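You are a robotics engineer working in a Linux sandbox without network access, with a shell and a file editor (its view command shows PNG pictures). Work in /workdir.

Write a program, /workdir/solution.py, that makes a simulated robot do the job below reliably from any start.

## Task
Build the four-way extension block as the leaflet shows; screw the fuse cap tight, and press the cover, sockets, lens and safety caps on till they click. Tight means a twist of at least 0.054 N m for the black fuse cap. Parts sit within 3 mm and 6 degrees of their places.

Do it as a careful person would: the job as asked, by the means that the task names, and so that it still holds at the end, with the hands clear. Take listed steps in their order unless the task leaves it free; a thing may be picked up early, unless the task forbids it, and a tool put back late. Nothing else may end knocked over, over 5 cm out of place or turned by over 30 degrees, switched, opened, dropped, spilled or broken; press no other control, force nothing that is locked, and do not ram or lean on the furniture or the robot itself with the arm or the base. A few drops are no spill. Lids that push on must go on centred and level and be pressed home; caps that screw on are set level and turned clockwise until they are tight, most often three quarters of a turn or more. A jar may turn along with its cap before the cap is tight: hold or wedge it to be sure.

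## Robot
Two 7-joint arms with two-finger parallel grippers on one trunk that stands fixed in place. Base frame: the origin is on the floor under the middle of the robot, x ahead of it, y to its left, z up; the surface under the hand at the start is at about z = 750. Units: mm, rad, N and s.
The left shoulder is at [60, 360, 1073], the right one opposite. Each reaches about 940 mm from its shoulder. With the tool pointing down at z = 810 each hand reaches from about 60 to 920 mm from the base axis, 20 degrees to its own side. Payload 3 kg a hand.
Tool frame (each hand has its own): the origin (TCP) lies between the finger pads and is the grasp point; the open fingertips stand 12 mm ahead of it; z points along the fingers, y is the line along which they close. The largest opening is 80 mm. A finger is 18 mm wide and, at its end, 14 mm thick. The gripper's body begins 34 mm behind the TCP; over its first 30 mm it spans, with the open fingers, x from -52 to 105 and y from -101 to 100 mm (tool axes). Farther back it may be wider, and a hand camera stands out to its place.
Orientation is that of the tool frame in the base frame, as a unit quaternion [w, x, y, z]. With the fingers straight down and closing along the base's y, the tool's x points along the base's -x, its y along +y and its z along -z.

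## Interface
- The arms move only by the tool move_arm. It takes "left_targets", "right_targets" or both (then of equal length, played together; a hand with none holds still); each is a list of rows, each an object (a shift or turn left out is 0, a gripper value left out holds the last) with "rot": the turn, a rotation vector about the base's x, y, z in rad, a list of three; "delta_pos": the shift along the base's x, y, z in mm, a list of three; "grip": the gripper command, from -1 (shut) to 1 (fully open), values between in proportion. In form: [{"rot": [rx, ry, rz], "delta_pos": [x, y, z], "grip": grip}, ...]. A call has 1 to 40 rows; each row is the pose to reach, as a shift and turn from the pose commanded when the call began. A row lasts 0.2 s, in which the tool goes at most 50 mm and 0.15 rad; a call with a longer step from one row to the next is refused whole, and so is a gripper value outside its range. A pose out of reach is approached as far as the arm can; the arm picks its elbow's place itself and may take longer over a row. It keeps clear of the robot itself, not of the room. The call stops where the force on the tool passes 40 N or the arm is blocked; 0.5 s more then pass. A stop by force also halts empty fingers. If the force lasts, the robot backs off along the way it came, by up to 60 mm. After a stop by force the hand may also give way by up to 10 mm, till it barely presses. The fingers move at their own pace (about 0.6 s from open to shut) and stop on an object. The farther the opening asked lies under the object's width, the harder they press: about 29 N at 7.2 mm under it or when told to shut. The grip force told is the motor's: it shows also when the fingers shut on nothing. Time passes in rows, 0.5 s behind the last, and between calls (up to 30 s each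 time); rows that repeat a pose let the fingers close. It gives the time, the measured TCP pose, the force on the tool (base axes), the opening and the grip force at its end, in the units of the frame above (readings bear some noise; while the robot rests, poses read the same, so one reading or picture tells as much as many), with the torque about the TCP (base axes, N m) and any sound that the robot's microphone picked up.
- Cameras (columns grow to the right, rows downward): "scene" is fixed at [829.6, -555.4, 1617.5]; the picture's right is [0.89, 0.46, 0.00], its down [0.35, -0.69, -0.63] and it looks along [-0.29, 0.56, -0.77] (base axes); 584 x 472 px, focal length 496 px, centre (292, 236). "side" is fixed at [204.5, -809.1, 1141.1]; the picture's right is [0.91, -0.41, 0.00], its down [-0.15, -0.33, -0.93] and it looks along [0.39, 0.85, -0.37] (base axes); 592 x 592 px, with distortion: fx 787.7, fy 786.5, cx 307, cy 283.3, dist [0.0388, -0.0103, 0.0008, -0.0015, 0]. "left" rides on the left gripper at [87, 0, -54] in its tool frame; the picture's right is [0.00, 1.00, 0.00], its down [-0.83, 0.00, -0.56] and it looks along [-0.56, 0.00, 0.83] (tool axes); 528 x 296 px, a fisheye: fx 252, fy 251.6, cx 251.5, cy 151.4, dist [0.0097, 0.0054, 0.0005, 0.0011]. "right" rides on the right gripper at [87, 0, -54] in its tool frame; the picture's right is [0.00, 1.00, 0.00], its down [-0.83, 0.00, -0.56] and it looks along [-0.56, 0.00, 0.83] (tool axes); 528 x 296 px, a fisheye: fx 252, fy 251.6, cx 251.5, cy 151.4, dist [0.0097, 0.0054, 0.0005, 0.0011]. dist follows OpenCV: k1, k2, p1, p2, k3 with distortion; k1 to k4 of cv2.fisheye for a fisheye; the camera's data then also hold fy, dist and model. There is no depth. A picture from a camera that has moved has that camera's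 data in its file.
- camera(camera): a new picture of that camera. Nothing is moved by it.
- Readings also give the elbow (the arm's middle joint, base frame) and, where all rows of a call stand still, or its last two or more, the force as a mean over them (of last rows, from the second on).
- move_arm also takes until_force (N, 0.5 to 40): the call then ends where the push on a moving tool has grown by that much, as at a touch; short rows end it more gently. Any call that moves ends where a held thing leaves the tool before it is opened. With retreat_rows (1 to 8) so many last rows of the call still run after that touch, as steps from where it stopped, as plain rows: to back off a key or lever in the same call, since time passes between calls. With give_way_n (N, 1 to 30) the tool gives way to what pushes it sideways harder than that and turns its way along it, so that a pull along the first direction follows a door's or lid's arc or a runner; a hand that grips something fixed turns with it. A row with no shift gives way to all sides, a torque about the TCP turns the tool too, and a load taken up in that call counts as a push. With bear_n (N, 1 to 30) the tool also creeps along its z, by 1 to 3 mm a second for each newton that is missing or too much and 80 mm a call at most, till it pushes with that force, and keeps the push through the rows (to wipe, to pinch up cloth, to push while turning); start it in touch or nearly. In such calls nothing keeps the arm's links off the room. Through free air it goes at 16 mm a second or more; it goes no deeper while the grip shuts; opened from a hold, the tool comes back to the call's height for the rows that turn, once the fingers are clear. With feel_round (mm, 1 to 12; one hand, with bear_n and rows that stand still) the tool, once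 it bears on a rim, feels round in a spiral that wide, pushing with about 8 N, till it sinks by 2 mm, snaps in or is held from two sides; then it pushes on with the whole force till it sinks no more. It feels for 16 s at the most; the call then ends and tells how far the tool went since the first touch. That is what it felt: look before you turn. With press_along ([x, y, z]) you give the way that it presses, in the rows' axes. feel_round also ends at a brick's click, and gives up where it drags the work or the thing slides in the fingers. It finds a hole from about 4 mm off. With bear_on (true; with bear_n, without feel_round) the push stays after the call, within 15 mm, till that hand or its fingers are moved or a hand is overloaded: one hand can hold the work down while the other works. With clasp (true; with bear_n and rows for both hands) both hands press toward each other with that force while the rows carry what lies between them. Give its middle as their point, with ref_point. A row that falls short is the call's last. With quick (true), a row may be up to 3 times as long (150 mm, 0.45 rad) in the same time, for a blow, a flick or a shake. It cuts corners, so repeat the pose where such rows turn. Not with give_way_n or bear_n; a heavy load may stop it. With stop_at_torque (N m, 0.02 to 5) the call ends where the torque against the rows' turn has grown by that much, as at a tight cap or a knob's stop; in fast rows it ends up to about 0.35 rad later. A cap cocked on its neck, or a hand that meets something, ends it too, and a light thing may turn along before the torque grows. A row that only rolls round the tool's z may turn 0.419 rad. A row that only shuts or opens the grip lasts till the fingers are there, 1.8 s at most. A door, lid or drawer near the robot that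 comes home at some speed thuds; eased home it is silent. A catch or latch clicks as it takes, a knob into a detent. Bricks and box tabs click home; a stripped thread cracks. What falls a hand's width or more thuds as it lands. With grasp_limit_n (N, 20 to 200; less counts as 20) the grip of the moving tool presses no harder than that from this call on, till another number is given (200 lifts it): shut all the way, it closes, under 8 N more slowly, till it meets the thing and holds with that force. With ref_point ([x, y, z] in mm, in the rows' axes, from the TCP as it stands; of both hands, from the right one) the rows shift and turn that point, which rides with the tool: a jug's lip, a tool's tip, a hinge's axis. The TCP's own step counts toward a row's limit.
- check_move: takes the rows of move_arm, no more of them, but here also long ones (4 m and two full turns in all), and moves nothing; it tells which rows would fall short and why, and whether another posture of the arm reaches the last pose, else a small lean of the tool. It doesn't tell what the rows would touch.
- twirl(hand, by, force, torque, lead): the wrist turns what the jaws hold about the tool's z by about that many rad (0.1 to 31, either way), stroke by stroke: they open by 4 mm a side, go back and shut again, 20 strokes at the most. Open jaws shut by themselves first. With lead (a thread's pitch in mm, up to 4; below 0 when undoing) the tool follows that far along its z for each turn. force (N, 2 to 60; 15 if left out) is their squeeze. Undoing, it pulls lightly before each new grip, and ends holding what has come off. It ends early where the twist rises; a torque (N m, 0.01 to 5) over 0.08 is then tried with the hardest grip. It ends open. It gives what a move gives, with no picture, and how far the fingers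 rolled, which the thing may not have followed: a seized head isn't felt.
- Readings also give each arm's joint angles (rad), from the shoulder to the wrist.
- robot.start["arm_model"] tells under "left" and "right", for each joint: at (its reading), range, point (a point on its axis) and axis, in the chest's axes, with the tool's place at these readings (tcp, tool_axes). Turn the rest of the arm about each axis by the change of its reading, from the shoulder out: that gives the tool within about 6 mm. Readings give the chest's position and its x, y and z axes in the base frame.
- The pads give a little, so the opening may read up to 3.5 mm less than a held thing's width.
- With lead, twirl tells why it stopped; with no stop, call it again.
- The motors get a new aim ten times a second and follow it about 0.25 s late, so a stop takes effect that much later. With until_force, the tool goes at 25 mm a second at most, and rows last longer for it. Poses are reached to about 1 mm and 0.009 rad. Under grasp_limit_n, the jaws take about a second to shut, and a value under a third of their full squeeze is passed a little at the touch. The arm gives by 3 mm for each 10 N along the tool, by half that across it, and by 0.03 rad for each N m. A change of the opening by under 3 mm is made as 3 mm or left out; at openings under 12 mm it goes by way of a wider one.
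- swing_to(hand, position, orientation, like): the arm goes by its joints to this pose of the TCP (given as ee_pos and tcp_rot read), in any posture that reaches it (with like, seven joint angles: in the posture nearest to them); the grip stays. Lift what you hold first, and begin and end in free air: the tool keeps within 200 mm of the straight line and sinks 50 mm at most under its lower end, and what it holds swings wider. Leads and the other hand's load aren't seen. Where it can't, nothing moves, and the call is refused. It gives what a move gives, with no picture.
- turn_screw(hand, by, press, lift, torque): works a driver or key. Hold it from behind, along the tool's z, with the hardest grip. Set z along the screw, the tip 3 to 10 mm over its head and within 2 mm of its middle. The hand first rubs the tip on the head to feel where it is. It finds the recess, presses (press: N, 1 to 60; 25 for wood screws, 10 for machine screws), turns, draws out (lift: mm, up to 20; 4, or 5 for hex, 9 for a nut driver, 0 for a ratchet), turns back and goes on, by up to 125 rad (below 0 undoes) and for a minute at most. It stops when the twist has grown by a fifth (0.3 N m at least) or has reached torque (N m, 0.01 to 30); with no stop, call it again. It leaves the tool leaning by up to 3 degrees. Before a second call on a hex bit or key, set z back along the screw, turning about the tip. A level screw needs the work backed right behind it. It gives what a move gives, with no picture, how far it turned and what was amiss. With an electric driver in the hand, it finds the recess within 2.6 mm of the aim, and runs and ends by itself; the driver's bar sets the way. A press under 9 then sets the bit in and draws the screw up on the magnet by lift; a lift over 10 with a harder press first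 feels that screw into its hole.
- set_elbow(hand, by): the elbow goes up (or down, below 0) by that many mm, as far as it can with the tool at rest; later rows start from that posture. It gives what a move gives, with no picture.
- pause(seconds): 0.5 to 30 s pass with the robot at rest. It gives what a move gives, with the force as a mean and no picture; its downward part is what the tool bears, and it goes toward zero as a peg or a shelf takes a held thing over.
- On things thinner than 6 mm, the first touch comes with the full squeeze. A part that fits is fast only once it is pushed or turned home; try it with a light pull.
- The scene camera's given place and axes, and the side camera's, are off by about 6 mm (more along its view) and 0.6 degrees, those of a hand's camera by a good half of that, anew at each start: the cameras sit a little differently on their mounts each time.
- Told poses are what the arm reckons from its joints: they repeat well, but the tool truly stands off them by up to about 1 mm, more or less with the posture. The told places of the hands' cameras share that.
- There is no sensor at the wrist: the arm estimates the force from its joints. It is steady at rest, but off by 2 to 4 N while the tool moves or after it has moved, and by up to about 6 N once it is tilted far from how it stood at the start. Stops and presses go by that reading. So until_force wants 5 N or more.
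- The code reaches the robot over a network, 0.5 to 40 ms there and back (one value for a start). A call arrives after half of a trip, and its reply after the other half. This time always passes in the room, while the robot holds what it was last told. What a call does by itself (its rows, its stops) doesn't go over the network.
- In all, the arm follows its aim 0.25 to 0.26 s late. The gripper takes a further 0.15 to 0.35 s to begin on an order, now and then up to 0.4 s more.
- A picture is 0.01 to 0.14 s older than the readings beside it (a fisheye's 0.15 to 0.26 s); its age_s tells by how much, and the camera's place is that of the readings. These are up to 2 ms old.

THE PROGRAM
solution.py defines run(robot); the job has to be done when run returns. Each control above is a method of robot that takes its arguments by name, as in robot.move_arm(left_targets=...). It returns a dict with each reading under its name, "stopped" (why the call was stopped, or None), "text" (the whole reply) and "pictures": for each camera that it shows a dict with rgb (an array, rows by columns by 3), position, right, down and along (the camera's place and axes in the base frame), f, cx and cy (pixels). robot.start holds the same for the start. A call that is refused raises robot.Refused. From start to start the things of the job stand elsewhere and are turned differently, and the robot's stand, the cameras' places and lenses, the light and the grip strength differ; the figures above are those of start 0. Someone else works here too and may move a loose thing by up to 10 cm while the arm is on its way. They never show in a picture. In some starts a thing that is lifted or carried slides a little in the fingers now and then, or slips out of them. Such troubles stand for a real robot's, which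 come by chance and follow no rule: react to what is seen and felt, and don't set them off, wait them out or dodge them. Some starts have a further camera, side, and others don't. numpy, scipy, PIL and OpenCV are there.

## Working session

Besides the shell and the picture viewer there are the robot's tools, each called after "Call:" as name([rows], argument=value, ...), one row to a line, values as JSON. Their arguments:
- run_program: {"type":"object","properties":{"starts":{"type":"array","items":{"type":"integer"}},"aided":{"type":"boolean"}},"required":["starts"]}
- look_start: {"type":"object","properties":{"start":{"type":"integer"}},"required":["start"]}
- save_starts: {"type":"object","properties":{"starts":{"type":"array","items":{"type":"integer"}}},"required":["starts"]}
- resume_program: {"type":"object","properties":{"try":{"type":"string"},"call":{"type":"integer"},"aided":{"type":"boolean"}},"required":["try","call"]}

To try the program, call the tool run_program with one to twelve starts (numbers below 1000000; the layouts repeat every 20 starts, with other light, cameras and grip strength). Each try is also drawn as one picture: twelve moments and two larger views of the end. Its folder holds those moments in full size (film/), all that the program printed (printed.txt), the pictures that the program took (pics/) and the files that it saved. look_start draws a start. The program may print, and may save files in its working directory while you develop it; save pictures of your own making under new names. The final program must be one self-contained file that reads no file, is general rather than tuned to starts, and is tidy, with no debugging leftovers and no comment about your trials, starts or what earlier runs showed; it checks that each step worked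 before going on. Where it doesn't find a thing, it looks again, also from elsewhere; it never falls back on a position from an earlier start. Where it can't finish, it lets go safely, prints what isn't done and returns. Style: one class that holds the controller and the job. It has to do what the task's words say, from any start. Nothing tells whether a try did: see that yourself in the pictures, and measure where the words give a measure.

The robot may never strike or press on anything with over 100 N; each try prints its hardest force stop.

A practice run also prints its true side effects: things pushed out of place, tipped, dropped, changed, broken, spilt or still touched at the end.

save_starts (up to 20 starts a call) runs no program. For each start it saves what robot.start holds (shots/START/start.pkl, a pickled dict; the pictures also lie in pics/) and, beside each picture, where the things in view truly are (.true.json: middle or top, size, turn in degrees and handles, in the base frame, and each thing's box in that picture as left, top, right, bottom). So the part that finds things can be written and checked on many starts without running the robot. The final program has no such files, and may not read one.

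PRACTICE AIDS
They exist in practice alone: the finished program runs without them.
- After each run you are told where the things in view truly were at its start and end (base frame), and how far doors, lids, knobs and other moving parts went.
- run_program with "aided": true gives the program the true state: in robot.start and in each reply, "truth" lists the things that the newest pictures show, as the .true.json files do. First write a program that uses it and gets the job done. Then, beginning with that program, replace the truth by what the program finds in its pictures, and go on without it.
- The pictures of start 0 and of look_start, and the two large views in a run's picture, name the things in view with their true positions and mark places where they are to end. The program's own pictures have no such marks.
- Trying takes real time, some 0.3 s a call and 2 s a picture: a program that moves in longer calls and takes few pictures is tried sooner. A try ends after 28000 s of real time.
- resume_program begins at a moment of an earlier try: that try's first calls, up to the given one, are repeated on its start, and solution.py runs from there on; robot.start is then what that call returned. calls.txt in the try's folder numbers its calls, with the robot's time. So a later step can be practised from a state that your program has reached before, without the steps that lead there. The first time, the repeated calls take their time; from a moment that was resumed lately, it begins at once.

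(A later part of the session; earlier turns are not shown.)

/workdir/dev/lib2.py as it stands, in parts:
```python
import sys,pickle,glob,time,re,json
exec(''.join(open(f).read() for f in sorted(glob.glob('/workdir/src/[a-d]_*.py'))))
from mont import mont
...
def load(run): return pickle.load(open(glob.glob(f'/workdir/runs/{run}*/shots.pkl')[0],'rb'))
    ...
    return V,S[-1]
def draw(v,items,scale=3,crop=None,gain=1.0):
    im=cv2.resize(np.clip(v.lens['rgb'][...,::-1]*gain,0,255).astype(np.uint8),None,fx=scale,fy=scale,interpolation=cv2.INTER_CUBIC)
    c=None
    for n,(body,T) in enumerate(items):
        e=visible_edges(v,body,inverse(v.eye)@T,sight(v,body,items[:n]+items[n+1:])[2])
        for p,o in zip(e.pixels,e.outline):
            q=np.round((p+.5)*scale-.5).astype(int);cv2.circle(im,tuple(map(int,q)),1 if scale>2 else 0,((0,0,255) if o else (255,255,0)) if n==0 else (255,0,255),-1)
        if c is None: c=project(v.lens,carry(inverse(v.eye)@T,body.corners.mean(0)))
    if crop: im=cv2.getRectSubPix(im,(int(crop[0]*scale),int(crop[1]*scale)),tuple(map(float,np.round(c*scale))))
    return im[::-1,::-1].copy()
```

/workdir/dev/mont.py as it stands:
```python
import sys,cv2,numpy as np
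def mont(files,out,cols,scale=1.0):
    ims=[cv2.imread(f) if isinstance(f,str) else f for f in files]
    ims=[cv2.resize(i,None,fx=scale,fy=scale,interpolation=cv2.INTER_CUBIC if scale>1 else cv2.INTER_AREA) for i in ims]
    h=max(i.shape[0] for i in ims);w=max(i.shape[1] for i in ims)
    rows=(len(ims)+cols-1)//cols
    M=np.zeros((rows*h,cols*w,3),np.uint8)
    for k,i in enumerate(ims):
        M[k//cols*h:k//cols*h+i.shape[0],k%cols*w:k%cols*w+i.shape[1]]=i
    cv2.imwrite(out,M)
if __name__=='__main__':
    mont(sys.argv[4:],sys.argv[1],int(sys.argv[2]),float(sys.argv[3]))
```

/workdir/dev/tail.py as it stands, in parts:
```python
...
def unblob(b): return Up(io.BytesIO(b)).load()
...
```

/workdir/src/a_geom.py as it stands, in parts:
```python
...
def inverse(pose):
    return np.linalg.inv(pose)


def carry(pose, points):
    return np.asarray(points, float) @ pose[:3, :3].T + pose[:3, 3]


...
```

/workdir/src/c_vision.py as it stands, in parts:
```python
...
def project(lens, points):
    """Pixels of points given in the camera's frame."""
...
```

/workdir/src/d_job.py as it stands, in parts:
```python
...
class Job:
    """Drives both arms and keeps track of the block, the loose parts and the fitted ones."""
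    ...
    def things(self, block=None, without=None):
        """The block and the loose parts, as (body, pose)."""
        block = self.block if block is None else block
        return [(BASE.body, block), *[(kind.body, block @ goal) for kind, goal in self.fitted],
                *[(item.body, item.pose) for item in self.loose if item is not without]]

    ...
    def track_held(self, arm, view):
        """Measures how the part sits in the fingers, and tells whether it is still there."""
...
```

Call:
run_program(starts=[2], aided=true)

```text
start 2: the program ran to its end; ended at 919 s after 497 calls; force stops 0; side effects: none; picture: runs/007_start2/film.png
truly, at the start (base frame, mm): black mains inlet middle [695.0, 340.0, 773.0], turned -90.0 degrees; brown contact rail middle [525.0, 305.0, 778.0], turned -90.0 degrees; green contact rail middle [575.0, 305.0, 778.0], turned -90.0 degrees; blue contact rail middle [625.0, 305.0, 778.0], turned -90.0 degrees; red push switch middle [735.0, 427.0, 779.0], turned 12.0 degrees; cartridge fuse middle [695.0, 220.0, 778.0], turned -90.0 degrees; white extension block cover middle [690.0, 0.0, 769.0], turned -90.0 degrees; black fuse cap middle [700.0, -220.0, 770.0], turned -90.0 degrees; orange pilot lens middle [700.0, -275.0, 777.0], turned -90.0 degrees; grey socket insert middle [535.0, -230.0, 769.0], turned -90.0 degrees; grey socket insert middle [437.0, -315.0, 757.0], turned -107.0 degrees; grey socket insert middle [617.0, -230.0, 769.0], turned -90.0 degrees; grey socket insert middle [617.0, -305.0, 769.0], turned -90.0 degrees; yellow safety cap middle [535.0, -380.0, 776.0], turned -90.0 degrees; yellow safety cap middle [617.0, -380.0, 776.0], turned -90.0 degrees; white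 extension block base middle [580.0, 0.0, 778.0], turned -90.0 degrees
truly, at the end (base frame, mm): black mains inlet middle [581.0, 161.0, 779.0], turned -90.0 degrees; brown contact rail middle [566.0, -45.0, 776.0], turned -90.0 degrees; green contact rail middle [581.0, -45.0, 776.0], turned -90.0 degrees; blue contact rail middle [596.0, -45.0, 776.0], turned -90.0 degrees; red push switch middle [581.0, 128.0, 784.0], turned -90.0 degrees; cartridge fuse middle [581.0, 72.0, 794.0], turned -114.0 degrees; white extension block cover middle [581.0, 8.0, 787.0], turned -90.0 degrees; black fuse cap middle [590.0, 19.0, 780.0], turned -116.0 degrees; orange pilot lens middle [592.0, 98.0, 802.0], turned -2.0 degrees; grey socket insert middle [582.0, 27.0, 801.0], turned -90.0 degrees; grey socket insert middle [437.0, -315.0, 757.0], turned -107.0 degrees; grey socket insert middle [581.0, -23.0, 799.0], turned -89.0 degrees; grey socket insert middle [580.0, -77.0, 800.0], turned -88.0 degrees; yellow safety cap middle [535.0, -380.0, 776.0], turned -90.0 degrees; yellow safety cap middle [617.0, -380.0, 776.0], turned -90.0 degrees
doubt fuse cap
doubt lens
doubt socket
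doubt socket
doubt socket
Stopped: no socket could be found or reached. Not fitted: socket, safety cap, safety cap.
```

```bash
cd /workdir && grep -v '~' runs/007_start2/log.txt | head -170 | cut -c1-190
```

```text
[14] calib left True q0.71 (6.1 -1.1 -4.8|-0.2 0.1 -0.2) (579.8 -0.2 762.0|-0.0 0.0 0.1) T-err(-0.2 -0.2 0.4) yaw 0 Ttilt 0
[27] calib right True q0.68 (0.4 -0.5 2.2|-0.2 0.2 -0.3) (580.0 0.1 762.6|-0.0 0.0 0.0) T-err(-0.0 0.1 1.0) yaw 0 Ttilt 0
[45] spot cover 0.79 (689.8 -0.1 762.3|0.0 0.0 0.0)
[45] spot switch 0.49 (734.9 427.2 762.3|0.0 0.0 -75.9)
[45] spot green rail 0.65 (575.8 303.1 762.3|0.0 0.0 -179.9)
[45] spot blue rail 0.66 (624.7 305.1 768.3|0.0 -0.0 -0.0)
[45] spot brown rail 0.49 (529.3 305.0 762.3|0.0 -0.0 0.2)
[45] spot safety cap 0.79 (618.2 -380.9 762.3|-0.0 -0.0 0.5)
[45] spot safety cap 0.68 (537.6 -380.7 762.3|0.0 -0.0 -3.1)
[45] spot socket 0.80 (535.2 -230.4 762.3|0.0 0.0 -0.4)
[45] spot socket 0.56 (437.9 -315.8 750.3|-0.0 -0.0 -16.8)
[45] spot socket 0.54 (617.4 -230.3 762.3|0.0 0.0 0.2)
[45] spot socket 0.54 (617.3 -305.4 762.3|0.0 0.0 -0.2)
[45] spot lens 0.52 (705.2 -272.8 762.3|-0.0 -0.0 -120.1)
[45] spot inlet 0.69 (694.3 339.6 762.3|-0.0 0.0 -0.5)
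[45] spot fuse cap 0.54 (701.6 -220.5 762.3|0.0 -0.0 -165.1)
[45] spot fuse 0.64 (694.8 219.9 762.3|-0.0 -0.0 104.6)
[45] ===== inlet 0 cpu 54
[49]  settle 0.24 0.24 0.19 0.24 (695.3 345.0 762.3|0.0 0.0 -1.3)
[49]  pinch left final cost 0.7 w28 s0.22 (695.3 345.0 788.6|0.0 0.0 -91.6) -> (579.8 152.9 791.6|-0.0 0.0 -90.0) T-err(0.3 5.0 0.9) yaw -2 Ttilt 0
[51]    pinch/lower l t130 (695.7 345.1 789.1) F (-2.3 -0.2 0.8) op 37.0  
[52]    pinch/set_opening l t131 (695.7 345.1 789.2) F (-2.1 -0.5 1.5) op 27.2  
[55]  held True 0.23 0.66 (-1.0 -0.1 -1.0|-0.1 -10.1 0.1) T-err(-0.1 2.2 1.8) yaw -0 Ttilt 0
[55]  block q0.63 (580.1 0.2 762.5|0.1 -0.0 0.1)
[57]  held True 0.71 0.71 (0.2 0.1 -0.1|0.0 0.1 -0.0) T-err(0.1 1.5 2.1) yaw 0 Ttilt 11
[57]  block q0.31 (580.2 -0.2 762.8|0.1 0.0 0.1)
[57]  seat (580.0 153.8 791.9)
[58]    insert l t138 (580.2 154.2 807.8) F (-0.6 0.4 0.6) op 27.2  
[59]    insert/lower l t140 (580.3 154.0 795.1) F (-2.5 0.7 1.4) op 27.2 touch 
[60]    insert/circle l t143 (580.3 153.9 795.0) F (-3.1 0.7 6.4) op 27.2  
[61]    insert/lower l t144 (580.4 154.0 795.1) F (-1.4 -0.1 0.5) op 27.2 touch 
[62]    insert/circle l t148 (580.5 154.3 795.0) F (-3.1 1.2 6.4) op 27.2  
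[63]    insert/lower l t149 (580.6 154.2 795.1) F (-2.0 1.0 1.7) op 27.2 touch 
[64]    insert/circle l t153 (580.5 154.7 794.8) F (-3.4 1.8 5.3) op 27.2  
[65]    insert/lower l t154 (580.5 154.6 794.9) F (-1.8 0.6 1.5) op 27.2 touch 
[65]  INSERT FAILED
[67]  held True 0.53 0.56 (-0.2 -0.0 0.1|-0.1 -0.1 0.1) T-err(-0.2 1.4 1.9) yaw -0 Ttilt 10
[67]  block q0.64 (580.4 0.2 762.7|0.1 -0.0 0.1)
[69]  held True 0.70 0.71 (0.1 -0.0 -0.1|0.1 0.2 -0.1) T-err(-0.0 1.5 1.8) yaw -0 Ttilt 11
[69]  block q0.27 (580.4 0.2 762.7|0.1 -0.0 0.1)
[69]  seat (580.3 154.3 791.8)
[70]    insert l t158 (580.3 154.5 807.8) F (-0.6 1.1 0.5) op 27.2  
[71]    insert/lower l t161 (580.4 154.7 795.1) F (-2.7 1.4 1.6) op 27.2 touch 
[72]    insert/circle l t164 (580.6 154.2 794.9) F (-4.2 1.4 5.7) op 27.2  
[73]    insert/lower l t166 (580.7 154.2 795.0) F (-3.0 0.8 1.9) op 27.2 touch 
[74]    insert/circle l t169 (579.9 154.2 794.9) F (-1.4 0.3 6.9) op 27.2  
[75]    insert/lower l t170 (580.3 154.0 794.9) F (-1.0 1.6 2.6) op 27.2 touch 
[76]    insert/circle l t174 (580.2 154.9 794.8) F (-3.4 1.7 4.3) op 27.2  
[77]    insert/lower l t175 (580.3 154.9 794.9) F (-1.9 1.1 1.5) op 27.2 touch 
[77]  INSERT FAILED
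[79]  held True 0.51 0.57 (-0.2 0.0 0.1|0.0 -0.2 -0.0) T-err(-0.6 1.5 2.1) yaw 0 Ttilt 11
[79]  block q0.66 (580.3 0.4 762.6|0.1 0.0 0.1)
[81]  held True 0.71 0.71 (0.2 0.1 -0.1|-0.1 0.3 0.0) T-err(0.2 2.1 1.5) yaw 0 Ttilt 11
[81]  block q0.33 (580.3 0.1 762.4|-0.0 0.0 0.1)
[81]  seat (580.1 154.2 791.2)
[82]    insert l t179 (580.0 153.7 807.1) F (-1.5 1.0 -0.7) op 27.2  
[83]    insert/lower l t182 (580.7 154.0 794.8) F (-0.6 -0.2 2.4) op 27.2 touch 
[84]    insert/circle l t185 (580.3 154.0 794.6) F (-2.1 2.2 6.3) op 27.2  
[85]    insert/lower l t186 (580.5 154.0 794.7) F (-2.6 0.3 0.4) op 27.2 touch 
[86]    insert/circle l t190 (580.2 154.3 794.6) F (-4.9 3.9 6.4) op 27.2  
[87]    insert/lower l t191 (580.4 154.1 794.7) F (-1.8 2.3 1.2) op 27.2 touch 
[88]    insert/circle l t194 (580.4 154.8 794.8) F (-2.9 3.2 6.7) op 27.2  
[89]    insert/lower l t196 (580.3 154.6 794.9) F (-2.7 -1.2 1.8) op 27.2 touch 
[89]  INSERT FAILED
[90]    release l t196 (580.8 154.2 794.8) F (-3.7 -0.3 0.9) op 27.2  
[91]    release/set_opening l t197 (580.8 154.2 794.8) F (-2.4 -1.5 0.5) op 35.1  
[93]  block q0.58 (580.4 -0.6 762.4|0.1 -0.0 -0.0)
[93]  in_place True 0.37 (0.3 -0.3 0.6|-0.1 0.4 0.1) T-err(-1.2 1.9 -1.1) yaw 0 Ttilt 12
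[93] ===== switch 1 cpu 56
[97]  settle 0.50 0.47 0.38 0.42 (738.0 428.1 759.3|3.1 -2.1 -75.7)
[97]  pinch left final cost 0.6 w26 s0.58 (736.7 427.7 787.3|1.0 -3.3 14.0) -> (579.8 119.9 793.3|-0.0 0.0 -90.0) T-err(2.3 0.9 -2.7) yaw 2 Ttilt 0
[99]    pinch/lower l t210 (736.8 427.5 787.2) F (-2.9 2.1 0.3) op 34.6  
[100]    pinch/set_opening l t211 (736.7 427.4 787.3) F (-2.5 0.2 1.6) op 25.3  
[103]  held True 0.48 0.55 (-1.4 -0.3 -0.5|-0.2 0.6 -0.0) T-err(-0.4 -3.0 -2.0) yaw 0 Ttilt 4
[103]  block q0.62 (580.7 -0.0 762.5|0.0 -0.0 0.1)
[105]  held True 0.33 0.43 (-0.4 -0.2 -0.0|-0.1 0.0 0.0) T-err(-0.3 -3.9 -1.7) yaw -0 Ttilt 3
[105]  block q0.49 (580.9 -1.2 763.2|0.2 -0.0 -0.0)
[105]  seat (581.4 120.6 794.0)
[106]    insert l t219 (581.5 120.5 805.9) F (-1.8 1.7 0.5) op 25.3  
[107]    insert/lower l t221 (581.5 120.0 798.4) F (-1.1 0.9 1.0) op 25.3 touch 
[108]    insert/circle l t224 (581.6 120.4 798.3) F (-3.0 1.2 5.5) op 25.3  
[109]    insert/lower l t226 (581.8 120.5 798.4) F (-2.2 -0.4 2.3) op 25.3 touch 
[110]    insert/circle l t229 (581.5 119.3 796.9) F (-2.6 -2.6 2.7) op 25.3  
[111]    insert/lower l t230 (580.4 118.5 790.8) F (-0.1 -4.8 1.7) op 25.3  
[112]    release l t231 (580.2 118.3 790.8) F (-0.7 -0.5 0.4) op 25.3  
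[113]    release/set_opening l t232 (580.2 118.4 790.8) F (-0.7 1.0 0.7) op 33.2  
[115]  block q0.60 (579.8 0.1 762.6|0.1 -0.0 -0.0)
[115]  in_place True 0.39 (-0.2 -0.4 -0.7|0.6 1.4 2.7) T-err(-0.2 -1.1 0.3) yaw 0 Ttilt 0
[115] ===== brown rail 2 cpu 58
[119]  settle 0.45 0.44 0.45 0.44 (524.4 305.1 768.8|0.0 -0.0 0.1)
[119]  pinch left final cost 0.5 w16 s0.45 (524.6 355.1 793.3|0.0 -0.0 0.0) -> (564.9 -3.1 789.8|-0.0 0.0 0.0) T-err(-0.3 0.1 0.6) yaw 0 Ttilt 0
[121]    pinch/lower l t246 (525.0 355.2 793.5) F (-2.5 0.4 1.9) op 25.1  
[122]    pinch/set_opening l t247 (525.0 355.1 793.4) F (-3.2 0.7 1.2) op 15.0  
[125]  held True 0.61 0.61 (-0.7 -0.0 0.1|-0.0 0.1 0.1) T-err(0.4 0.7 0.6) yaw -0 Ttilt 0
[125]  block q0.63 (581.7 0.8 762.3|-0.0 -0.3 0.1)
[127]  held True 0.64 0.64 (-0.0 0.1 0.2|0.1 0.1 -0.0) T-err(0.8 0.2 0.5) yaw -0 Ttilt 1
[127]  block q0.61 (581.4 0.5 762.9|-0.0 -0.2 0.2)
[127]  seat (565.9 -2.7 790.6)
[128]    insert l t255 (566.1 -1.8 802.4) F (-0.9 2.2 0.0) op 15.0  
[129]    insert/lower l t256 (565.5 -2.6 796.1) F (-0.5 2.3 0.6) op 15.0 touch 
[130]    insert/circle l t260 (565.7 -2.9 794.6) F (-2.9 0.4 0.1) op 15.0  
[131]    insert/lower l t261 (565.9 -3.1 790.3) F (-2.2 1.1 1.5) op 15.0 touch 
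[132]    insert/circle l t265 (566.1 -2.7 790.2) F (-4.1 2.8 5.5) op 15.0  
[133]    insert/lower l t266 (566.1 -2.8 790.2) F (-1.9 2.2 1.2) op 15.0 touch 
[134]    release l t267 (566.1 -2.8 790.2) F (-2.1 2.3 1.2) op 15.0  
[135]    release/set_opening l t268 (566.1 -2.8 790.2) F (-1.9 2.2 0.6) op 23.2  
[137]  block q0.65 (580.9 0.8 762.1|0.0 -0.0 0.1)
[137]  in_place True 0.45 (-0.1 -0.1 0.2|-0.2 -1.1 -0.2) T-err(-1.1 -0.1 0.1) yaw 0 Ttilt 0
[137] ===== green rail 3 cpu 61
[141]  settle 0.47 0.46 0.43 0.45 (573.9 305.2 769.6|-0.0 -0.0 -0.1)
[141]  pinch left final cost 0.5 w16 s0.48 (574.3 305.1 794.1|-0.0 -0.0 -0.0) -> (579.9 -53.1 789.8|-0.0 0.0 0.0) T-err(-0.7 0.1 1.3) yaw -0 Ttilt 0
[143]    pinch/lower l t280 (574.2 304.9 794.3) F (-2.7 0.4 -0.8) op 24.7  
[144]    pinch/set_opening l t281 (574.2 304.9 794.2) F (-2.6 0.2 -0.5) op 14.8  
[147]  held True 0.68 0.69 (-0.0 0.0 0.7|-0.1 -0.4 -0.5) T-err(-0.3 -0.1 0.4) yaw 0 Ttilt 0
[147]  block q0.65 (580.9 -0.1 762.1|0.1 -0.2 0.2)
[149]  held True 0.63 0.63 (-0.2 -0.0 0.2|-0.0 -0.4 0.2) T-err(0.3 0.5 0.2) yaw 0 Ttilt 0
[149]  block q0.63 (581.3 -0.0 762.9|-0.2 -0.3 0.2)
[149]  seat (581.0 -53.0 791.7)
[150]    insert l t289 (581.0 -52.8 803.7) F (-3.5 0.6 0.2) op 14.8  
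[151]    insert/lower l t291 (580.7 -53.0 791.1) F (-3.8 1.7 6.1) op 14.8  
[152]    insert/circle l t295 (580.8 -53.1 791.2) F (-5.3 1.8 3.6) op 14.8  
[153]    insert/lower l t295 (580.8 -53.1 791.1) F (-6.0 2.5 5.6) op 14.8  
[154]    release l t296 (580.8 -53.2 791.2) F (-3.5 1.1 0.0) op 14.8  
[155]    release/set_opening l t297 (580.8 -53.2 791.2) F (-2.8 0.9 -0.8) op 22.8  
[157]  block q0.69 (580.6 -0.6 762.0|0.1 0.0 0.1)
[157]  in_place True 0.64 (0.1 0.0 0.2|0.1 -0.9 0.1) T-err(-1.1 -0.1 0.1) yaw 0 Ttilt 0
[157] ===== blue rail 4 cpu 64
[161]  settle 0.55 0.55 0.55 0.54 (624.7 305.0 768.7|0.0 -0.0 0.0)
[161]  pinch left final cost 0.6 w16 s0.53 (624.8 255.0 793.2|0.0 -0.0 0.1) -> (594.9 -103.1 789.8|-0.0 0.0 0.0) T-err(-0.2 0.0 0.5) yaw 0 Ttilt 0
[163]    pinch/lower l t310 (624.7 255.4 792.7) F (-1.8 0.3 1.7) op 25.5  
[164]    pinch/set_opening l t311 (625.1 254.8 793.5) F (-0.1 0.8 2.4) op 15.0  
[167]  held True 0.69 0.69 (0.3 -0.1 0.1|-0.5 -0.9 -0.1) T-err(-0.2 -0.3 1.0) yaw 0 Ttilt 0
[167]  block q0.72 (580.6 -0.5 762.0|0.1 -0.1 0.2)
[169]  held True 0.29 0.59 (1.7 0.1 3.0|0.7 -5.1 0.2) T-err(-0.2 -0.1 0.0) yaw -0 Ttilt 1
[169]  block q0.66 (580.5 0.8 761.6|0.0 -0.1 0.1)
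[169]  seat (598.2 -102.2 792.3)
[170]    insert l t319 (598.9 -102.3 804.7) F (-1.7 2.3 1.2) op 14.8  
[171]    insert/lower l t321 (598.6 -101.7 795.2) F (-0.8 -0.1 1.8) op 14.8 touch 
[172]    insert/circle l t324 (598.2 -102.6 794.7) F (-1.2 0.4 4.4) op 14.8  
[173]    insert/lower l t326 (598.4 -102.9 794.7) F (-0.8 0.7 1.8) op 14.8 touch 
[174]    insert/circle l t329 (598.8 -101.7 794.8) F (-3.9 2.2 3.5) op 14.8  
[175]    insert/lower l t331 (599.2 -101.6 794.9) F (-3.3 0.7 -0.2) op 14.8 touch 
[176]    insert/circle l t334 (598.3 -102.0 793.3) F (-1.1 -1.3 1.2) op 14.8  
[177]    insert/lower l t336 (598.3 -102.0 793.0) F (-2.2 0.8 0.7) op 14.8 touch 
[178]    insert/circle l t339 (598.7 -102.0 792.9) F (-3.8 1.6 5.0) op 14.8  
[179]    insert/lower l t340 (598.8 -102.0 793.0) F (-2.7 1.0 -0.4) op 14.8 touch 
[180]    release l t341 (598.8 -102.0 793.0) F (-2.9 1.3 -0.1) op 14.8  
[181]    release/set_opening l t342 (598.8 -102.0 793.0) F (-2.3 1.0 -0.9) op 22.8  
[183]  block q0.72 (579.3 0.2 762.1|0.2 0.1 0.3)
[183]  in_place True 0.63 (0.1 0.6 0.3|0.0 -2.0 0.1) T-err(-1.1 -1.1 0.1) yaw 0 Ttilt 0
[183] ===== cover 5 cpu 68
[187]  settle 0.83 0.83 0.83 0.81 (690.1 0.2 761.9|0.0 -0.0 0.0)
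[187]  pinch left final cost 0.7 w58 s0.93 (690.0 -0.3 776.9|0.0 -0.0 -90.0) -> (579.9 -0.1 793.3|-0.0 0.0 -90.0) T-err(0.0 -0.3 0.4) yaw 0 Ttilt 0
[189]    pinch/lower l t358 (689.9 -0.3 776.9) F (-2.7 0.2 -0.6) op 66.9  
[190]    pinch/set_opening l t360 (689.9 -0.4 776.8) F (-1.4 0.6 0.8) op 57.8  
[193]  held True 0.55 0.55 (0.1 -0.0 -0.1|0.0 0.0 -0.2) T-err(0.3 0.1 -0.0) yaw -0 Ttilt 0
[193]  block q0.00 (579.3 0.2 762.1|0.2 0.1 0.3)
[195]  held True 0.69 0.69 (-0.0 -0.0 0.0|-0.1 0.0 0.0) T-err(-0.4 -0.3 0.0) yaw -0 Ttilt 0
[195]  block q0.00 (579.3 0.2 762.1|0.2 0.1 0.3)
[195]  seat (579.5 -0.1 793.0)
[196]    insert l t366 (579.2 -0.6 804.7) F (-0.7 1.8 0.8) op 57.8  
[197]    insert/lower l t369 (580.2 -0.3 794.0) F (-2.5 0.4 1.6) op 57.8 touch 
[198]    press/lower l t372 (580.1 -0.1 792.7) F (-2.6 1.9 1.5) op 57.8 touch ['heard: snap']
[199]    release l t373 (580.1 -0.1 792.7) F (-2.9 2.2 1.2) op 57.8  
[200]    release/set_opening l t375 (580.2 -0.2 792.7) F (-1.5 0.8 -0.2) op 65.7  
[202]  block q0.92 (580.0 -0.9 762.0|0.1 -0.0 0.2)
[202]  in_place True 0.91 (0.0 -0.0 -0.0|0.0 -0.1 0.0) T-err(-0.1 -0.1 -0.1) yaw 0 Ttilt 0
[202] ===== fuse 6 cpu 73
[206]  settle 0.57 0.57 0.57 0.57 (694.8 220.2 762.7|0.0 -0.0 -18.2)
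[206]  pinch left final cost 0.5 w6 s0.58 (694.7 220.2 796.7|0.0 -0.0 -16.1) -> (579.8 63.9 810.3|-0.0 0.0 -30.0) T-err(-0.3 0.2 0.7) yaw -1 Ttilt 0
```

```bash
cd /workdir && grep -v -e '~' -e release -e 'pinch/' runs/007_start2/log.txt | awk -F'[][]' '$2>206 && $2<345' | cut -c1-200 | grep -v 'insert/circle' | head -90; grep '~' runs/007_start2/log.txt | head -24 | cut -c1-70; grep -e TAKE -e spot -e settle runs/007_start2/log.txt | tail -32 | cut -c1-90
```

```text
[212]  held True 0.46 0.55 (-0.1 -0.2 -0.0|0.2 -0.6 -0.0) T-err(-0.3 0.1 1.1) yaw -1 Ttilt 0
[212]  block q0.77 (580.2 0.7 761.8|0.1 0.1 0.3)
[214]  held True 0.55 0.63 (0.7 0.1 0.2|-0.0 -0.7 -0.0) T-err(-0.5 0.5 1.0) yaw -1 Ttilt 1
[214]  block q0.75 (580.2 0.3 762.2|0.1 0.0 0.3)
[214]  seat (580.3 64.1 810.6)
[215]    insert l t394 (579.9 64.6 832.2) F (-1.7 1.0 -0.1) op 4.9  
[216]    insert/lower l t397 (580.5 63.5 811.0) F (-2.4 0.0 1.9) op 4.9 touch 
[220]  block q0.77 (580.0 -0.1 761.5|0.2 0.1 0.2)
[220]  in_place True 0.68 (-0.6 0.0 0.1|-0.3 0.2 0.0) T-err(-0.2 -0.1 0.3) yaw -1 Ttilt 0
[220] ===== fuse cap 7 cpu 75
[225]  settle 0.45 0.45 0.44 0.41 (701.7 -219.7 761.8|-0.0 -0.0 14.5)
[225]  pinch right final cost 0.6 w21 s0.43 (701.6 -219.1 778.8|0.0 -0.0 14.3) -> (579.8 63.9 810.3|-0.0 0.0 45.0) T-err(1.6 0.9 0.3) yaw -1 Ttilt 0
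[231]  held True 0.68 0.87 (-0.5 -0.3 0.4|0.3 2.1 -0.0) T-err(1.1 1.0 -0.7) yaw 0 Ttilt 0
[231]  block q0.72 (581.1 -0.3 762.3|0.0 -0.1 0.3)
[233]  held True 0.58 0.74 (-0.1 -0.2 0.1|0.0 0.7 -0.0) T-err(1.8 1.0 -0.8) yaw 0 Ttilt 2
[233]  block q0.67 (580.9 0.8 761.8|0.1 -0.1 0.2)
[233]  seat (579.9 64.8 809.8)
[234]    insert r t422 (579.6 64.2 818.8) F (-0.8 2.0 -0.6) op 19.8  
[235]    insert/lower r t424 (580.6 64.9 816.0) F (-0.5 0.3 -1.6) op 19.8 touch 
[237]    insert/lower r t428 (580.6 64.9 816.0) F (-1.2 1.6 -0.9) op 19.8 touch 
[239]    insert/lower r t433 (580.6 65.0 816.0) F (-1.2 0.8 0.9) op 19.8 touch 
[241]    insert/lower r t438 (580.7 65.2 816.0) F (0.2 0.1 0.3) op 19.8 touch 
[241]  INSERT FAILED
[243]  held True 0.71 0.85 (-0.1 0.1 0.1|-0.0 -0.9 0.0) T-err(1.3 1.4 -0.7) yaw -1 Ttilt 5
[243]  block q0.52 (580.9 -0.4 763.2|0.3 -0.1 -0.1)
[245]  held True 0.65 0.80 (-0.3 0.2 0.2|0.0 -0.8 0.0) T-err(2.0 1.6 -1.4) yaw -0 Ttilt 4
[245]  block q0.50 (580.1 -1.2 763.2|0.3 -0.1 -0.1)
[245]  seat (579.3 62.1 811.8)
[246]    insert r t442 (579.6 62.3 825.2) F (-1.7 -0.2 13.3) op 19.8  
[247]    insert/lower r t444 (581.6 63.3 825.8) F (0.4 0.9 2.6) op 19.8 touch 
[249]    insert/lower r t448 (582.4 64.0 825.7) F (-0.8 1.4 3.3) op 19.8 touch 
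[251]    insert/lower r t453 (582.2 64.2 825.7) F (-0.7 1.9 3.1) op 19.8 touch 
[253]    insert/lower r t458 (582.1 64.7 825.7) F (-1.2 1.7 2.3) op 19.8 touch 
[253]  INSERT FAILED
[255]  held True 0.77 0.86 (-0.1 0.0 0.1|-0.0 -0.5 0.0) T-err(1.9 2.3 -0.8) yaw -0 Ttilt 4
[255]  block q0.54 (580.5 0.0 763.3|0.2 -0.0 -0.2)
[257]  held True 0.65 0.72 (-0.3 0.1 0.1|-0.1 -0.8 -0.0) T-err(2.7 2.2 -1.9) yaw -0 Ttilt 5
[257]  block q0.47 (580.7 -1.3 763.3|0.3 -0.0 -0.1)
[257]  seat (579.8 61.6 812.1)
[258]    insert r t462 (580.2 62.2 824.9) F (-2.4 1.9 12.1) op 19.8  
[259]    insert/lower r t463 (580.6 61.3 825.2) F (-0.1 1.5 2.2) op 19.8 touch 
[261]    insert/lower r t468 (580.3 61.3 825.4) F (-0.6 1.3 2.5) op 19.8 touch 
[263]    insert/lower r t473 (580.5 60.5 825.3) F (-1.7 0.8 3.2) op 19.8 touch 
[265]    insert/lower r t478 (580.3 60.6 825.4) F (-1.2 1.8 1.7) op 19.8 touch 
[265]  INSERT FAILED
[266]    screw_tight r t498 (577.9 61.7 823.1) F (-0.8 1.4 -0.1) op 0.0 the grip shut on nothing ['fingers rolled: 2.269', 'strokes: 2']
[267]    screw_tight r t500 (577.9 61.7 823.1) F (-0.8 1.4 -0.1) op 0.0 the jaws are shut, and hold nothing ['fingers rolled: 0.0', 'strokes: 0']
[268]    screw_tight r t502 (577.9 61.7 823.1) F (-0.8 1.3 -0.1) op 0.0 the jaws are shut, and hold nothing ['fingers rolled: 0.0', 'strokes: 0']
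[272]  block q0.71 (580.7 -3.4 763.2|0.2 0.0 -0.1)
[272]  in_place False 0.01 (0.1 -0.3 -0.0|0.1 -0.0 -0.0) T-err(-10.2 47.9 21.8) yaw -6 Ttilt 94
[272] ===== lens 8 cpu 77
[276]  settle 0.62 0.62 0.57 0.61 (700.1 -274.6 768.9|-0.0 -0.0 -77.2)
[276]  pinch right final cost 0.6 w13 s0.59 (700.0 -274.6 788.4|-0.0 0.0 15.0) -> (579.8 91.9 806.8|-0.0 0.0 75.0) T-err(0.0 0.4 0.7) yaw -0 Ttilt 0
[282]  held True 0.45 0.65 (0.6 0.0 0.9|0.0 -7.6 0.0) T-err(0.1 1.4 0.3) yaw 0 Ttilt 0
[282]  block q0.67 (581.4 -3.5 764.0|0.4 -0.1 -0.1)
[284]  held True 0.61 0.76 (-0.3 0.1 -0.2|0.1 -0.4 0.0) T-err(0.5 1.6 -0.1) yaw 0 Ttilt 7
[284]  block q0.67 (581.2 -3.5 763.0|0.3 0.0 0.0)
[284]  seat (581.3 88.6 809.0)
[285]    insert r t525 (581.6 88.6 818.1) F (-0.2 1.2 1.0) op 11.6  
[286]    insert/lower r t526 (581.4 88.7 815.9) F (-1.0 2.3 1.1) op 11.6 touch 
[288]    insert/lower r t531 (582.1 89.3 816.1) F (-0.8 2.9 0.0) op 11.6 touch 
[290]    insert/lower r t536 (581.6 89.9 816.1) F (-2.2 0.5 -0.7) op 11.6 touch 
[292]    insert/lower r t541 (581.4 90.0 816.0) F (-1.7 2.5 0.9) op 11.6 touch 
[292]  INSERT FAILED
[294]  held True 0.56 0.64 (0.3 -0.1 0.1|-0.0 -0.6 0.0) T-err(0.5 1.2 0.5) yaw -1 Ttilt 8
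[294]  block q0.68 (580.8 -2.4 763.8|0.3 -0.1 0.1)
[296]  held True 0.54 0.71 (3.5 -0.0 -1.8|-0.0 -5.4 -0.0) T-err(-0.3 -0.6 2.0) yaw -1 Ttilt 8
[296]  block q0.66 (581.5 -2.1 762.3|0.3 0.0 0.1)
[296]  seat (582.3 93.2 805.8)
[297]    insert r t545 (582.6 92.9 815.9) F (-2.2 0.5 1.6) op 11.6  
[298]    insert/lower r t546 (582.6 92.9 815.9) F (-1.0 0.9 -1.2) op 11.6 touch 
[300]    insert/lower r t551 (582.3 93.4 815.7) F (-1.5 1.5 1.0) op 11.6 touch 
[302]    insert/lower r t556 (582.1 93.3 815.8) F (-1.2 1.9 0.5) op 11.6 touch 
[304]    insert/lower r t560 (581.7 93.1 815.7) F (-0.2 1.7 -1.2) op 11.4 touch 
[304]  INSERT FAILED
[306]  held True 0.54 0.62 (0.1 0.1 0.1|-0.0 -0.1 0.0) T-err(-0.4 -0.9 2.8) yaw -1 Ttilt 14
[306]  block q0.68 (581.1 -2.2 763.6|0.3 -0.0 0.1)
[308]  held True 0.64 0.69 (0.1 -0.1 0.1|0.0 -0.5 -0.0) T-err(-0.2 -0.8 2.0) yaw -1 Ttilt 14
[308]  block q0.70 (581.3 -2.6 763.8|0.4 -0.0 0.1)
[308]  seat (582.1 92.8 807.6)
[309]    insert r t564 (582.1 93.1 816.3) F (-0.4 0.7 0.5) op 11.4  
[310]    insert/lower r t566 (582.3 93.0 816.0) F (-0.8 0.7 0.7) op 11.4 touch 
[312]    insert/lower r t570 (582.4 93.5 816.0) F (-0.7 1.3 0.2) op 11.4 touch 
[314]    insert/lower r t575 (581.9 94.0 815.9) F (-0.8 1.4 -0.3) op 11.8 touch 
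[316]    insert/lower r t580 (582.2 94.2 816.0) F (-1.0 1.9 0.8) op 11.8 touch 
[316]  INSERT FAILED
[317]    press/lower r t584 (584.0 98.0 810.3) F (-0.1 3.9 18.5) op 12.0  
[322]    prod/lower r t593 (582.2 88.9 820.8) F (-2.1 2.0 0.8) op 0.0 touch 
[323]    press/lower r t598 (585.9 89.0 820.5) F (-0.6 -0.1 2.8) op 0.0 touch 
[325]  block q0.51 (580.3 -3.7 764.2|0.3 -0.2 -0.0)
[1]     ~ park/travel r t3 (359.8 -370.1 1023.5) F (-1.6 1.7 -1.4) op 
[2]     ~ look_from/travel l t5 (559.7 130.1 970.4) F (-0.6 0.8 0.1) o
[4]     ~ look_from/travel l t17 (579.1 59.2 972.3) F (-1.2 0.8 -1.2) 
[6]     ~ look_from/travel l t20 (580.4 104.4 892.8) F (-0.3 1.5 0.8) 
[8]     ~ look_from/travel l t23 (580.6 104.8 841.8) F (-0.2 1.4 0.9) 
[10]     ~ look_from/travel l t28 (580.1 104.6 841.9) F (-1.7 0.9 1.2)
[11]     ~ look_from/travel l t30 (580.1 104.4 842.3) F (-2.6 -0.2 0.2
[13]     ~ look_from/travel l t34 (579.9 105.1 872.2) F (-0.4 -0.1 -0.
[15]     ~ park/travel l t39 (406.9 312.0 990.2) F (-2.5 1.7 0.5) op 8
[16]     ~ park/travel l t40 (359.9 369.9 1023.2) F (-1.3 2.0 2.3) op 
[17]     ~ look_from/travel r t44 (579.4 -60.9 971.4) F (-1.7 3.5 -2.3
[19]     ~ look_from/travel r t46 (581.2 -107.0 893.4) F (-1.8 1.5 -0.
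[21]     ~ look_from/travel r t50 (579.3 -104.8 842.4) F (-0.6 0.2 -1.
[23]     ~ look_from/travel r t55 (580.1 -105.5 843.0) F (-0.3 2.7 -1.
[24]     ~ look_from/travel r t56 (580.2 -105.1 842.5) F (-1.7 0.6 -0.
[26]     ~ look_from/travel r t60 (580.2 -105.3 872.6) F (-4.4 1.8 -0.
[28]     ~ look_from/travel r t66 (619.0 -124.9 903.7) F (-1.0 1.0 -0.
[29]     ~ look_from/travel r t68 (630.2 -129.6 912.7) F (-1.1 1.2 -0.
[31]     ~ look_from/travel r t70 (629.6 -349.9 912.5) F (-1.5 1.1 0.1
[33]     ~ look_from/travel r t72 (440.0 -349.7 912.7) F (-2.2 1.9 0.2
[35]     ~ look_from/travel r t75 (439.7 -130.1 912.6) F (1.2 -0.1 -1.
[37]     ~ park/travel r t78 (359.6 -370.0 1022.7) F (-0.9 1.4 -0.3) o
[38]     ~ look_from/travel l t82 (630.0 129.8 911.8) F (-1.5 1.8 1.0)
[40]     ~ look_from/travel l t84 (630.3 350.0 912.4) F (-2.9 1.0 1.5)
[45] spot cover 0.79 (689.8 -0.1 762.3|0.0 0.0 0.0)
[45] spot switch 0.49 (734.9 427.2 762.3|0.0 0.0 -75.9)
[45] spot green rail 0.65 (575.8 303.1 762.3|0.0 0.0 -179.9)
[45] spot blue rail 0.66 (624.7 305.1 768.3|0.0 -0.0 -0.0)
[45] spot brown rail 0.49 (529.3 305.0 762.3|0.0 -0.0 0.2)
[45] spot safety cap 0.79 (618.2 -380.9 762.3|-0.0 -0.0 0.5)
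[45] spot safety cap 0.68 (537.6 -380.7 762.3|0.0 -0.0 -3.1)
[45] spot socket 0.80 (535.2 -230.4 762.3|0.0 0.0 -0.4)
[45] spot socket 0.56 (437.9 -315.8 750.3|-0.0 -0.0 -16.8)
[45] spot socket 0.54 (617.4 -230.3 762.3|0.0 0.0 0.2)
[45] spot socket 0.54 (617.3 -305.4 762.3|0.0 0.0 -0.2)
[45] spot lens 0.52 (705.2 -272.8 762.3|-0.0 -0.0 -120.1)
[45] spot inlet 0.69 (694.3 339.6 762.3|-0.0 0.0 -0.5)
[45] spot fuse cap 0.54 (701.6 -220.5 762.3|0.0 -0.0 -165.1)
[45] spot fuse 0.64 (694.8 219.9 762.3|-0.0 -0.0 104.6)
[49]  settle 0.24 0.24 0.19 0.24 (695.3 345.0 762.3|0.0 0.0 -1.3)
[97]  settle 0.50 0.47 0.38 0.42 (738.0 428.1 759.3|3.1 -2.1 -75.7)
[119]  settle 0.45 0.44 0.45 0.44 (524.4 305.1 768.8|0.0 -0.0 0.1)
[141]  settle 0.47 0.46 0.43 0.45 (573.9 305.2 769.6|-0.0 -0.0 -0.1)
[161]  settle 0.55 0.55 0.55 0.54 (624.7 305.0 768.7|0.0 -0.0 0.0)
[187]  settle 0.83 0.83 0.83 0.81 (690.1 0.2 761.9|0.0 -0.0 0.0)
[206]  settle 0.57 0.57 0.57 0.57 (694.8 220.2 762.7|0.0 -0.0 -18.2)
[225]  settle 0.45 0.45 0.44 0.41 (701.7 -219.7 761.8|-0.0 -0.0 14.5)
[276]  settle 0.62 0.62 0.57 0.61 (700.1 -274.6 768.9|-0.0 -0.0 -77.2)
[329]  settle 0.64 0.64 0.64 0.63 (535.3 -229.2 761.5|-0.0 0.0 -0.3)
[337] spot socket 0.73 (535.4 -229.9 762.3|0.0 0.0 -0.6)
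[341]  settle 0.61 0.61 0.61 0.59 (535.7 -228.7 761.8|-0.0 0.0 -0.6)
[394]  settle 0.67 0.67 0.67 0.66 (617.7 -228.4 761.0|0.0 -0.0 0.3)
[447]  settle 0.61 0.61 0.61 0.60 (617.8 -303.8 761.6|-0.0 -0.0 0.0)
```

```bash
cd /workdir/dev && cat > lib3.py <<'E'
import sys,pickle,glob,time,re,json
exec(''.join(open(f).read() for f in sorted(glob.glob('/workdir/src/[a-d]_*.py'))+['/workdir/dev/tail.py']))
from mont import mont
exec('def draw'+open('/workdir/dev/lib2.py').read().split('def draw')[1])
_R={}
def rec(run):
    if run not in _R: _R[run]=pickle.load(open(sorted(glob.glob(f'/workdir/runs/*{run}/rec.pkl'))[-1],'rb'))
    return _R[run]
def get(run,n):
    v,s=unblob(rec(run)['views'][n]);j=Job.__new__(Job);vars(j).update(s);j.survey_views=[];TRUTH['now']=v.truth or [];CALLS[0]=n
    return v,j,j.arms[v.hand=='right']
LOG=sys.stdout
def label(im,t): cv2.putText(im,str(t),(3,14),0,.5,(0,255,255));return im
def crop_at(v,im,point,scale,size):
    c=project(v.lens,carry(inverse(v.eye),point));h,w=v.valid.shape
    return cv2.getRectSubPix(im,(int(size[0]*scale),int(size[1]*scale)),(float(round((w-1-c[0])*scale)),float(round((h-1-c[1])*scale))))
def show(run,n,scale=2.5,size=(208,150),over=True):
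    v,j,arm=get(run,n);it=j.things(arm.block);c=carry(v.tool,(0,0,45))
    if arm.held:
        j.track_held(arm,v)
    if arm.held: it=[(arm.held.body,v.tool@arm.held.pose)]+it;c=carry(v.tool,(0,0,22))
    im=draw(v,it if over else [],scale,gain=float(v.gain[1])*1.2)
    return label(crop_at(v,im,c,scale,size) if size else im,f'{n} {v.who[-25:]}')
E
cat > sh.py <<'E'
from lib3 import *
a=sys.argv[1:];o={}
if a[0]=='-n': o['over']=False;a=a[1:]
if a[0]=='-f': o.update(scale=1,size=None);a=a[1:]
ims=[]
for x in a:
    if not x.isdigit(): run=x
    else: ims.append(show(run,int(x),**o))
mont(ims,'/workdir/tmp/m.png',min(3,len(ims)))
E
python3 sh.py 007_start2 47 49 55 57 97 105 169 233 284 329 335 347; awk -F'[][]' '$2>328 && $2<360' ../runs/007_start2/log.txt | cut -c1-200
```

```text
[329]  settle 0.64 0.64 0.64 0.63 (535.3 -229.2 761.5|-0.0 0.0 -0.3)
[329]  pinch right final cost 0.6 w48 s0.70 (535.4 -229.1 781.0|-0.0 0.0 89.4) -> (579.9 21.9 806.8|-0.0 0.0 90.0) T-err(0.4 0.9 -0.5) yaw -1 Ttilt 0
[330]     ~ pinch/travel r t612 (535.9 -228.7 802.7) F (-0.9 1.9 -0.1) op 56.6  
[331]    pinch/lower r t614 (535.5 -229.4 780.7) F (0.1 1.6 0.0) op 56.6  
[332]    pinch/set_opening r t616 (535.4 -229.4 780.5) F (0.1 1.5 0.0) op 47.7  
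[333]     ~ pinch/rise r t617 (535.5 -228.7 805.2) F (-2.1 2.3 0.7) op 48.1  
[334]    line_up/travel r t618 (535.2 -229.1 814.6) F (-0.2 1.3 -1.3) op 0.0 stopped in row 1 (right hand): the held thing left the tool; the commanded pose is now the measured one 
[335]  held False  (0.0 0.0 0.0|0.0 -0.0 0.0) T-err(0.2 1.2 33.6) yaw -1 Ttilt 0
[336]     ~ look_from/travel r t621 (505.0 -229.1 912.8) F (-1.6 1.8 0.0) op 79.4  
[337] spot socket 0.73 (535.4 -229.9 762.3|0.0 0.0 -0.6)
[338]     ~ look_from/travel r t631 (570.4 -230.5 846.3) F (-2.5 2.6 -0.6) op 79.4  
[340]     ~ look_from/travel r t633 (535.3 -229.8 834.8) F (-0.3 1.3 -2.0) op 61.6  
[341]  settle 0.61 0.61 0.61 0.59 (535.7 -228.7 761.8|-0.0 0.0 -0.6)
[341]  pinch right final cost 0.6 w48 s0.73 (535.8 -228.4 781.3|-0.0 0.0 89.3) -> (579.9 21.9 806.8|-0.0 0.0 90.0) T-err(0.8 1.6 -0.2) yaw -1 Ttilt 0
[342]     ~ pinch/travel r t636 (535.9 -228.1 804.0) F (-1.4 2.3 0.8) op 57.6  
[343]    pinch/lower r t638 (536.4 -229.0 781.0) F (0.4 0.4 1.7) op 57.6  
[344]    pinch/set_opening r t639 (536.1 -228.6 781.1) F (0.0 1.6 1.2) op 47.7  
[345]     ~ pinch/rise r t640 (535.8 -228.5 805.8) F (0.2 0.9 -0.2) op 47.7  
[346]     ~ line_up/travel r t643 (579.5 17.5 844.3) F (-0.6 1.2 -0.4) op 47.7  
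[347]  held True 0.63 0.63 (-0.8 0.0 -0.0|0.1 1.1 -0.1) T-err(-0.4 2.2 0.0) yaw -0 Ttilt 0
[347]  block q0.63 (580.4 -3.8 763.3|0.2 0.0 -0.0)
[348]     ~ line_up/travel r t644 (581.1 17.4 818.9) F (0.0 2.6 1.7) op 47.7  
[349]  held True 0.49 0.49 (0.1 -0.0 -0.1|0.0 0.0 -0.0) T-err(0.2 2.3 -0.3) yaw -0 Ttilt 1
[349]  block q0.63 (581.1 -4.2 762.7|0.3 -0.0 0.1)
[349]  seat (581.0 16.7 807.0)
[350]    insert r t646 (581.0 16.8 816.1) F (0.4 1.3 0.3) op 47.7  
[351]    insert/lower r t647 (581.0 16.9 814.0) F (1.3 1.5 1.2) op 47.7 touch 
[352]    insert/circle r t650 (581.5 16.9 813.9) F (-2.1 1.1 5.9) op 47.7  
[353]    insert/lower r t652 (581.4 16.8 814.0) F (-1.6 1.3 2.0) op 47.7 touch 
[354]    insert/circle r t655 (581.1 17.9 814.0) F (-2.3 2.1 6.7) op 47.7  
[355]    insert/lower r t657 (580.7 17.2 813.7) F (0.2 -0.7 2.4) op 47.7 touch 
[356]    insert/circle r t660 (580.2 17.3 813.7) F (-1.8 3.1 5.3) op 47.7  
[357]    insert/lower r t661 (580.0 17.4 814.0) F (-1.8 1.2 1.1) op 47.7 touch 
[357]  INSERT FAILED
[358]     ~ line_up/travel r t663 (581.5 16.3 842.7) F (0.2 2.2 0.4) op 47.7  
[359]  held True 0.61 0.61 (0.1 0.0 -0.1|0.0 0.4 0.2) T-err(0.5 2.1 -0.4) yaw -0 Ttilt 2
[359]  block q0.56 (580.6 -4.4 763.2|0.2 -0.0 0.0)
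```

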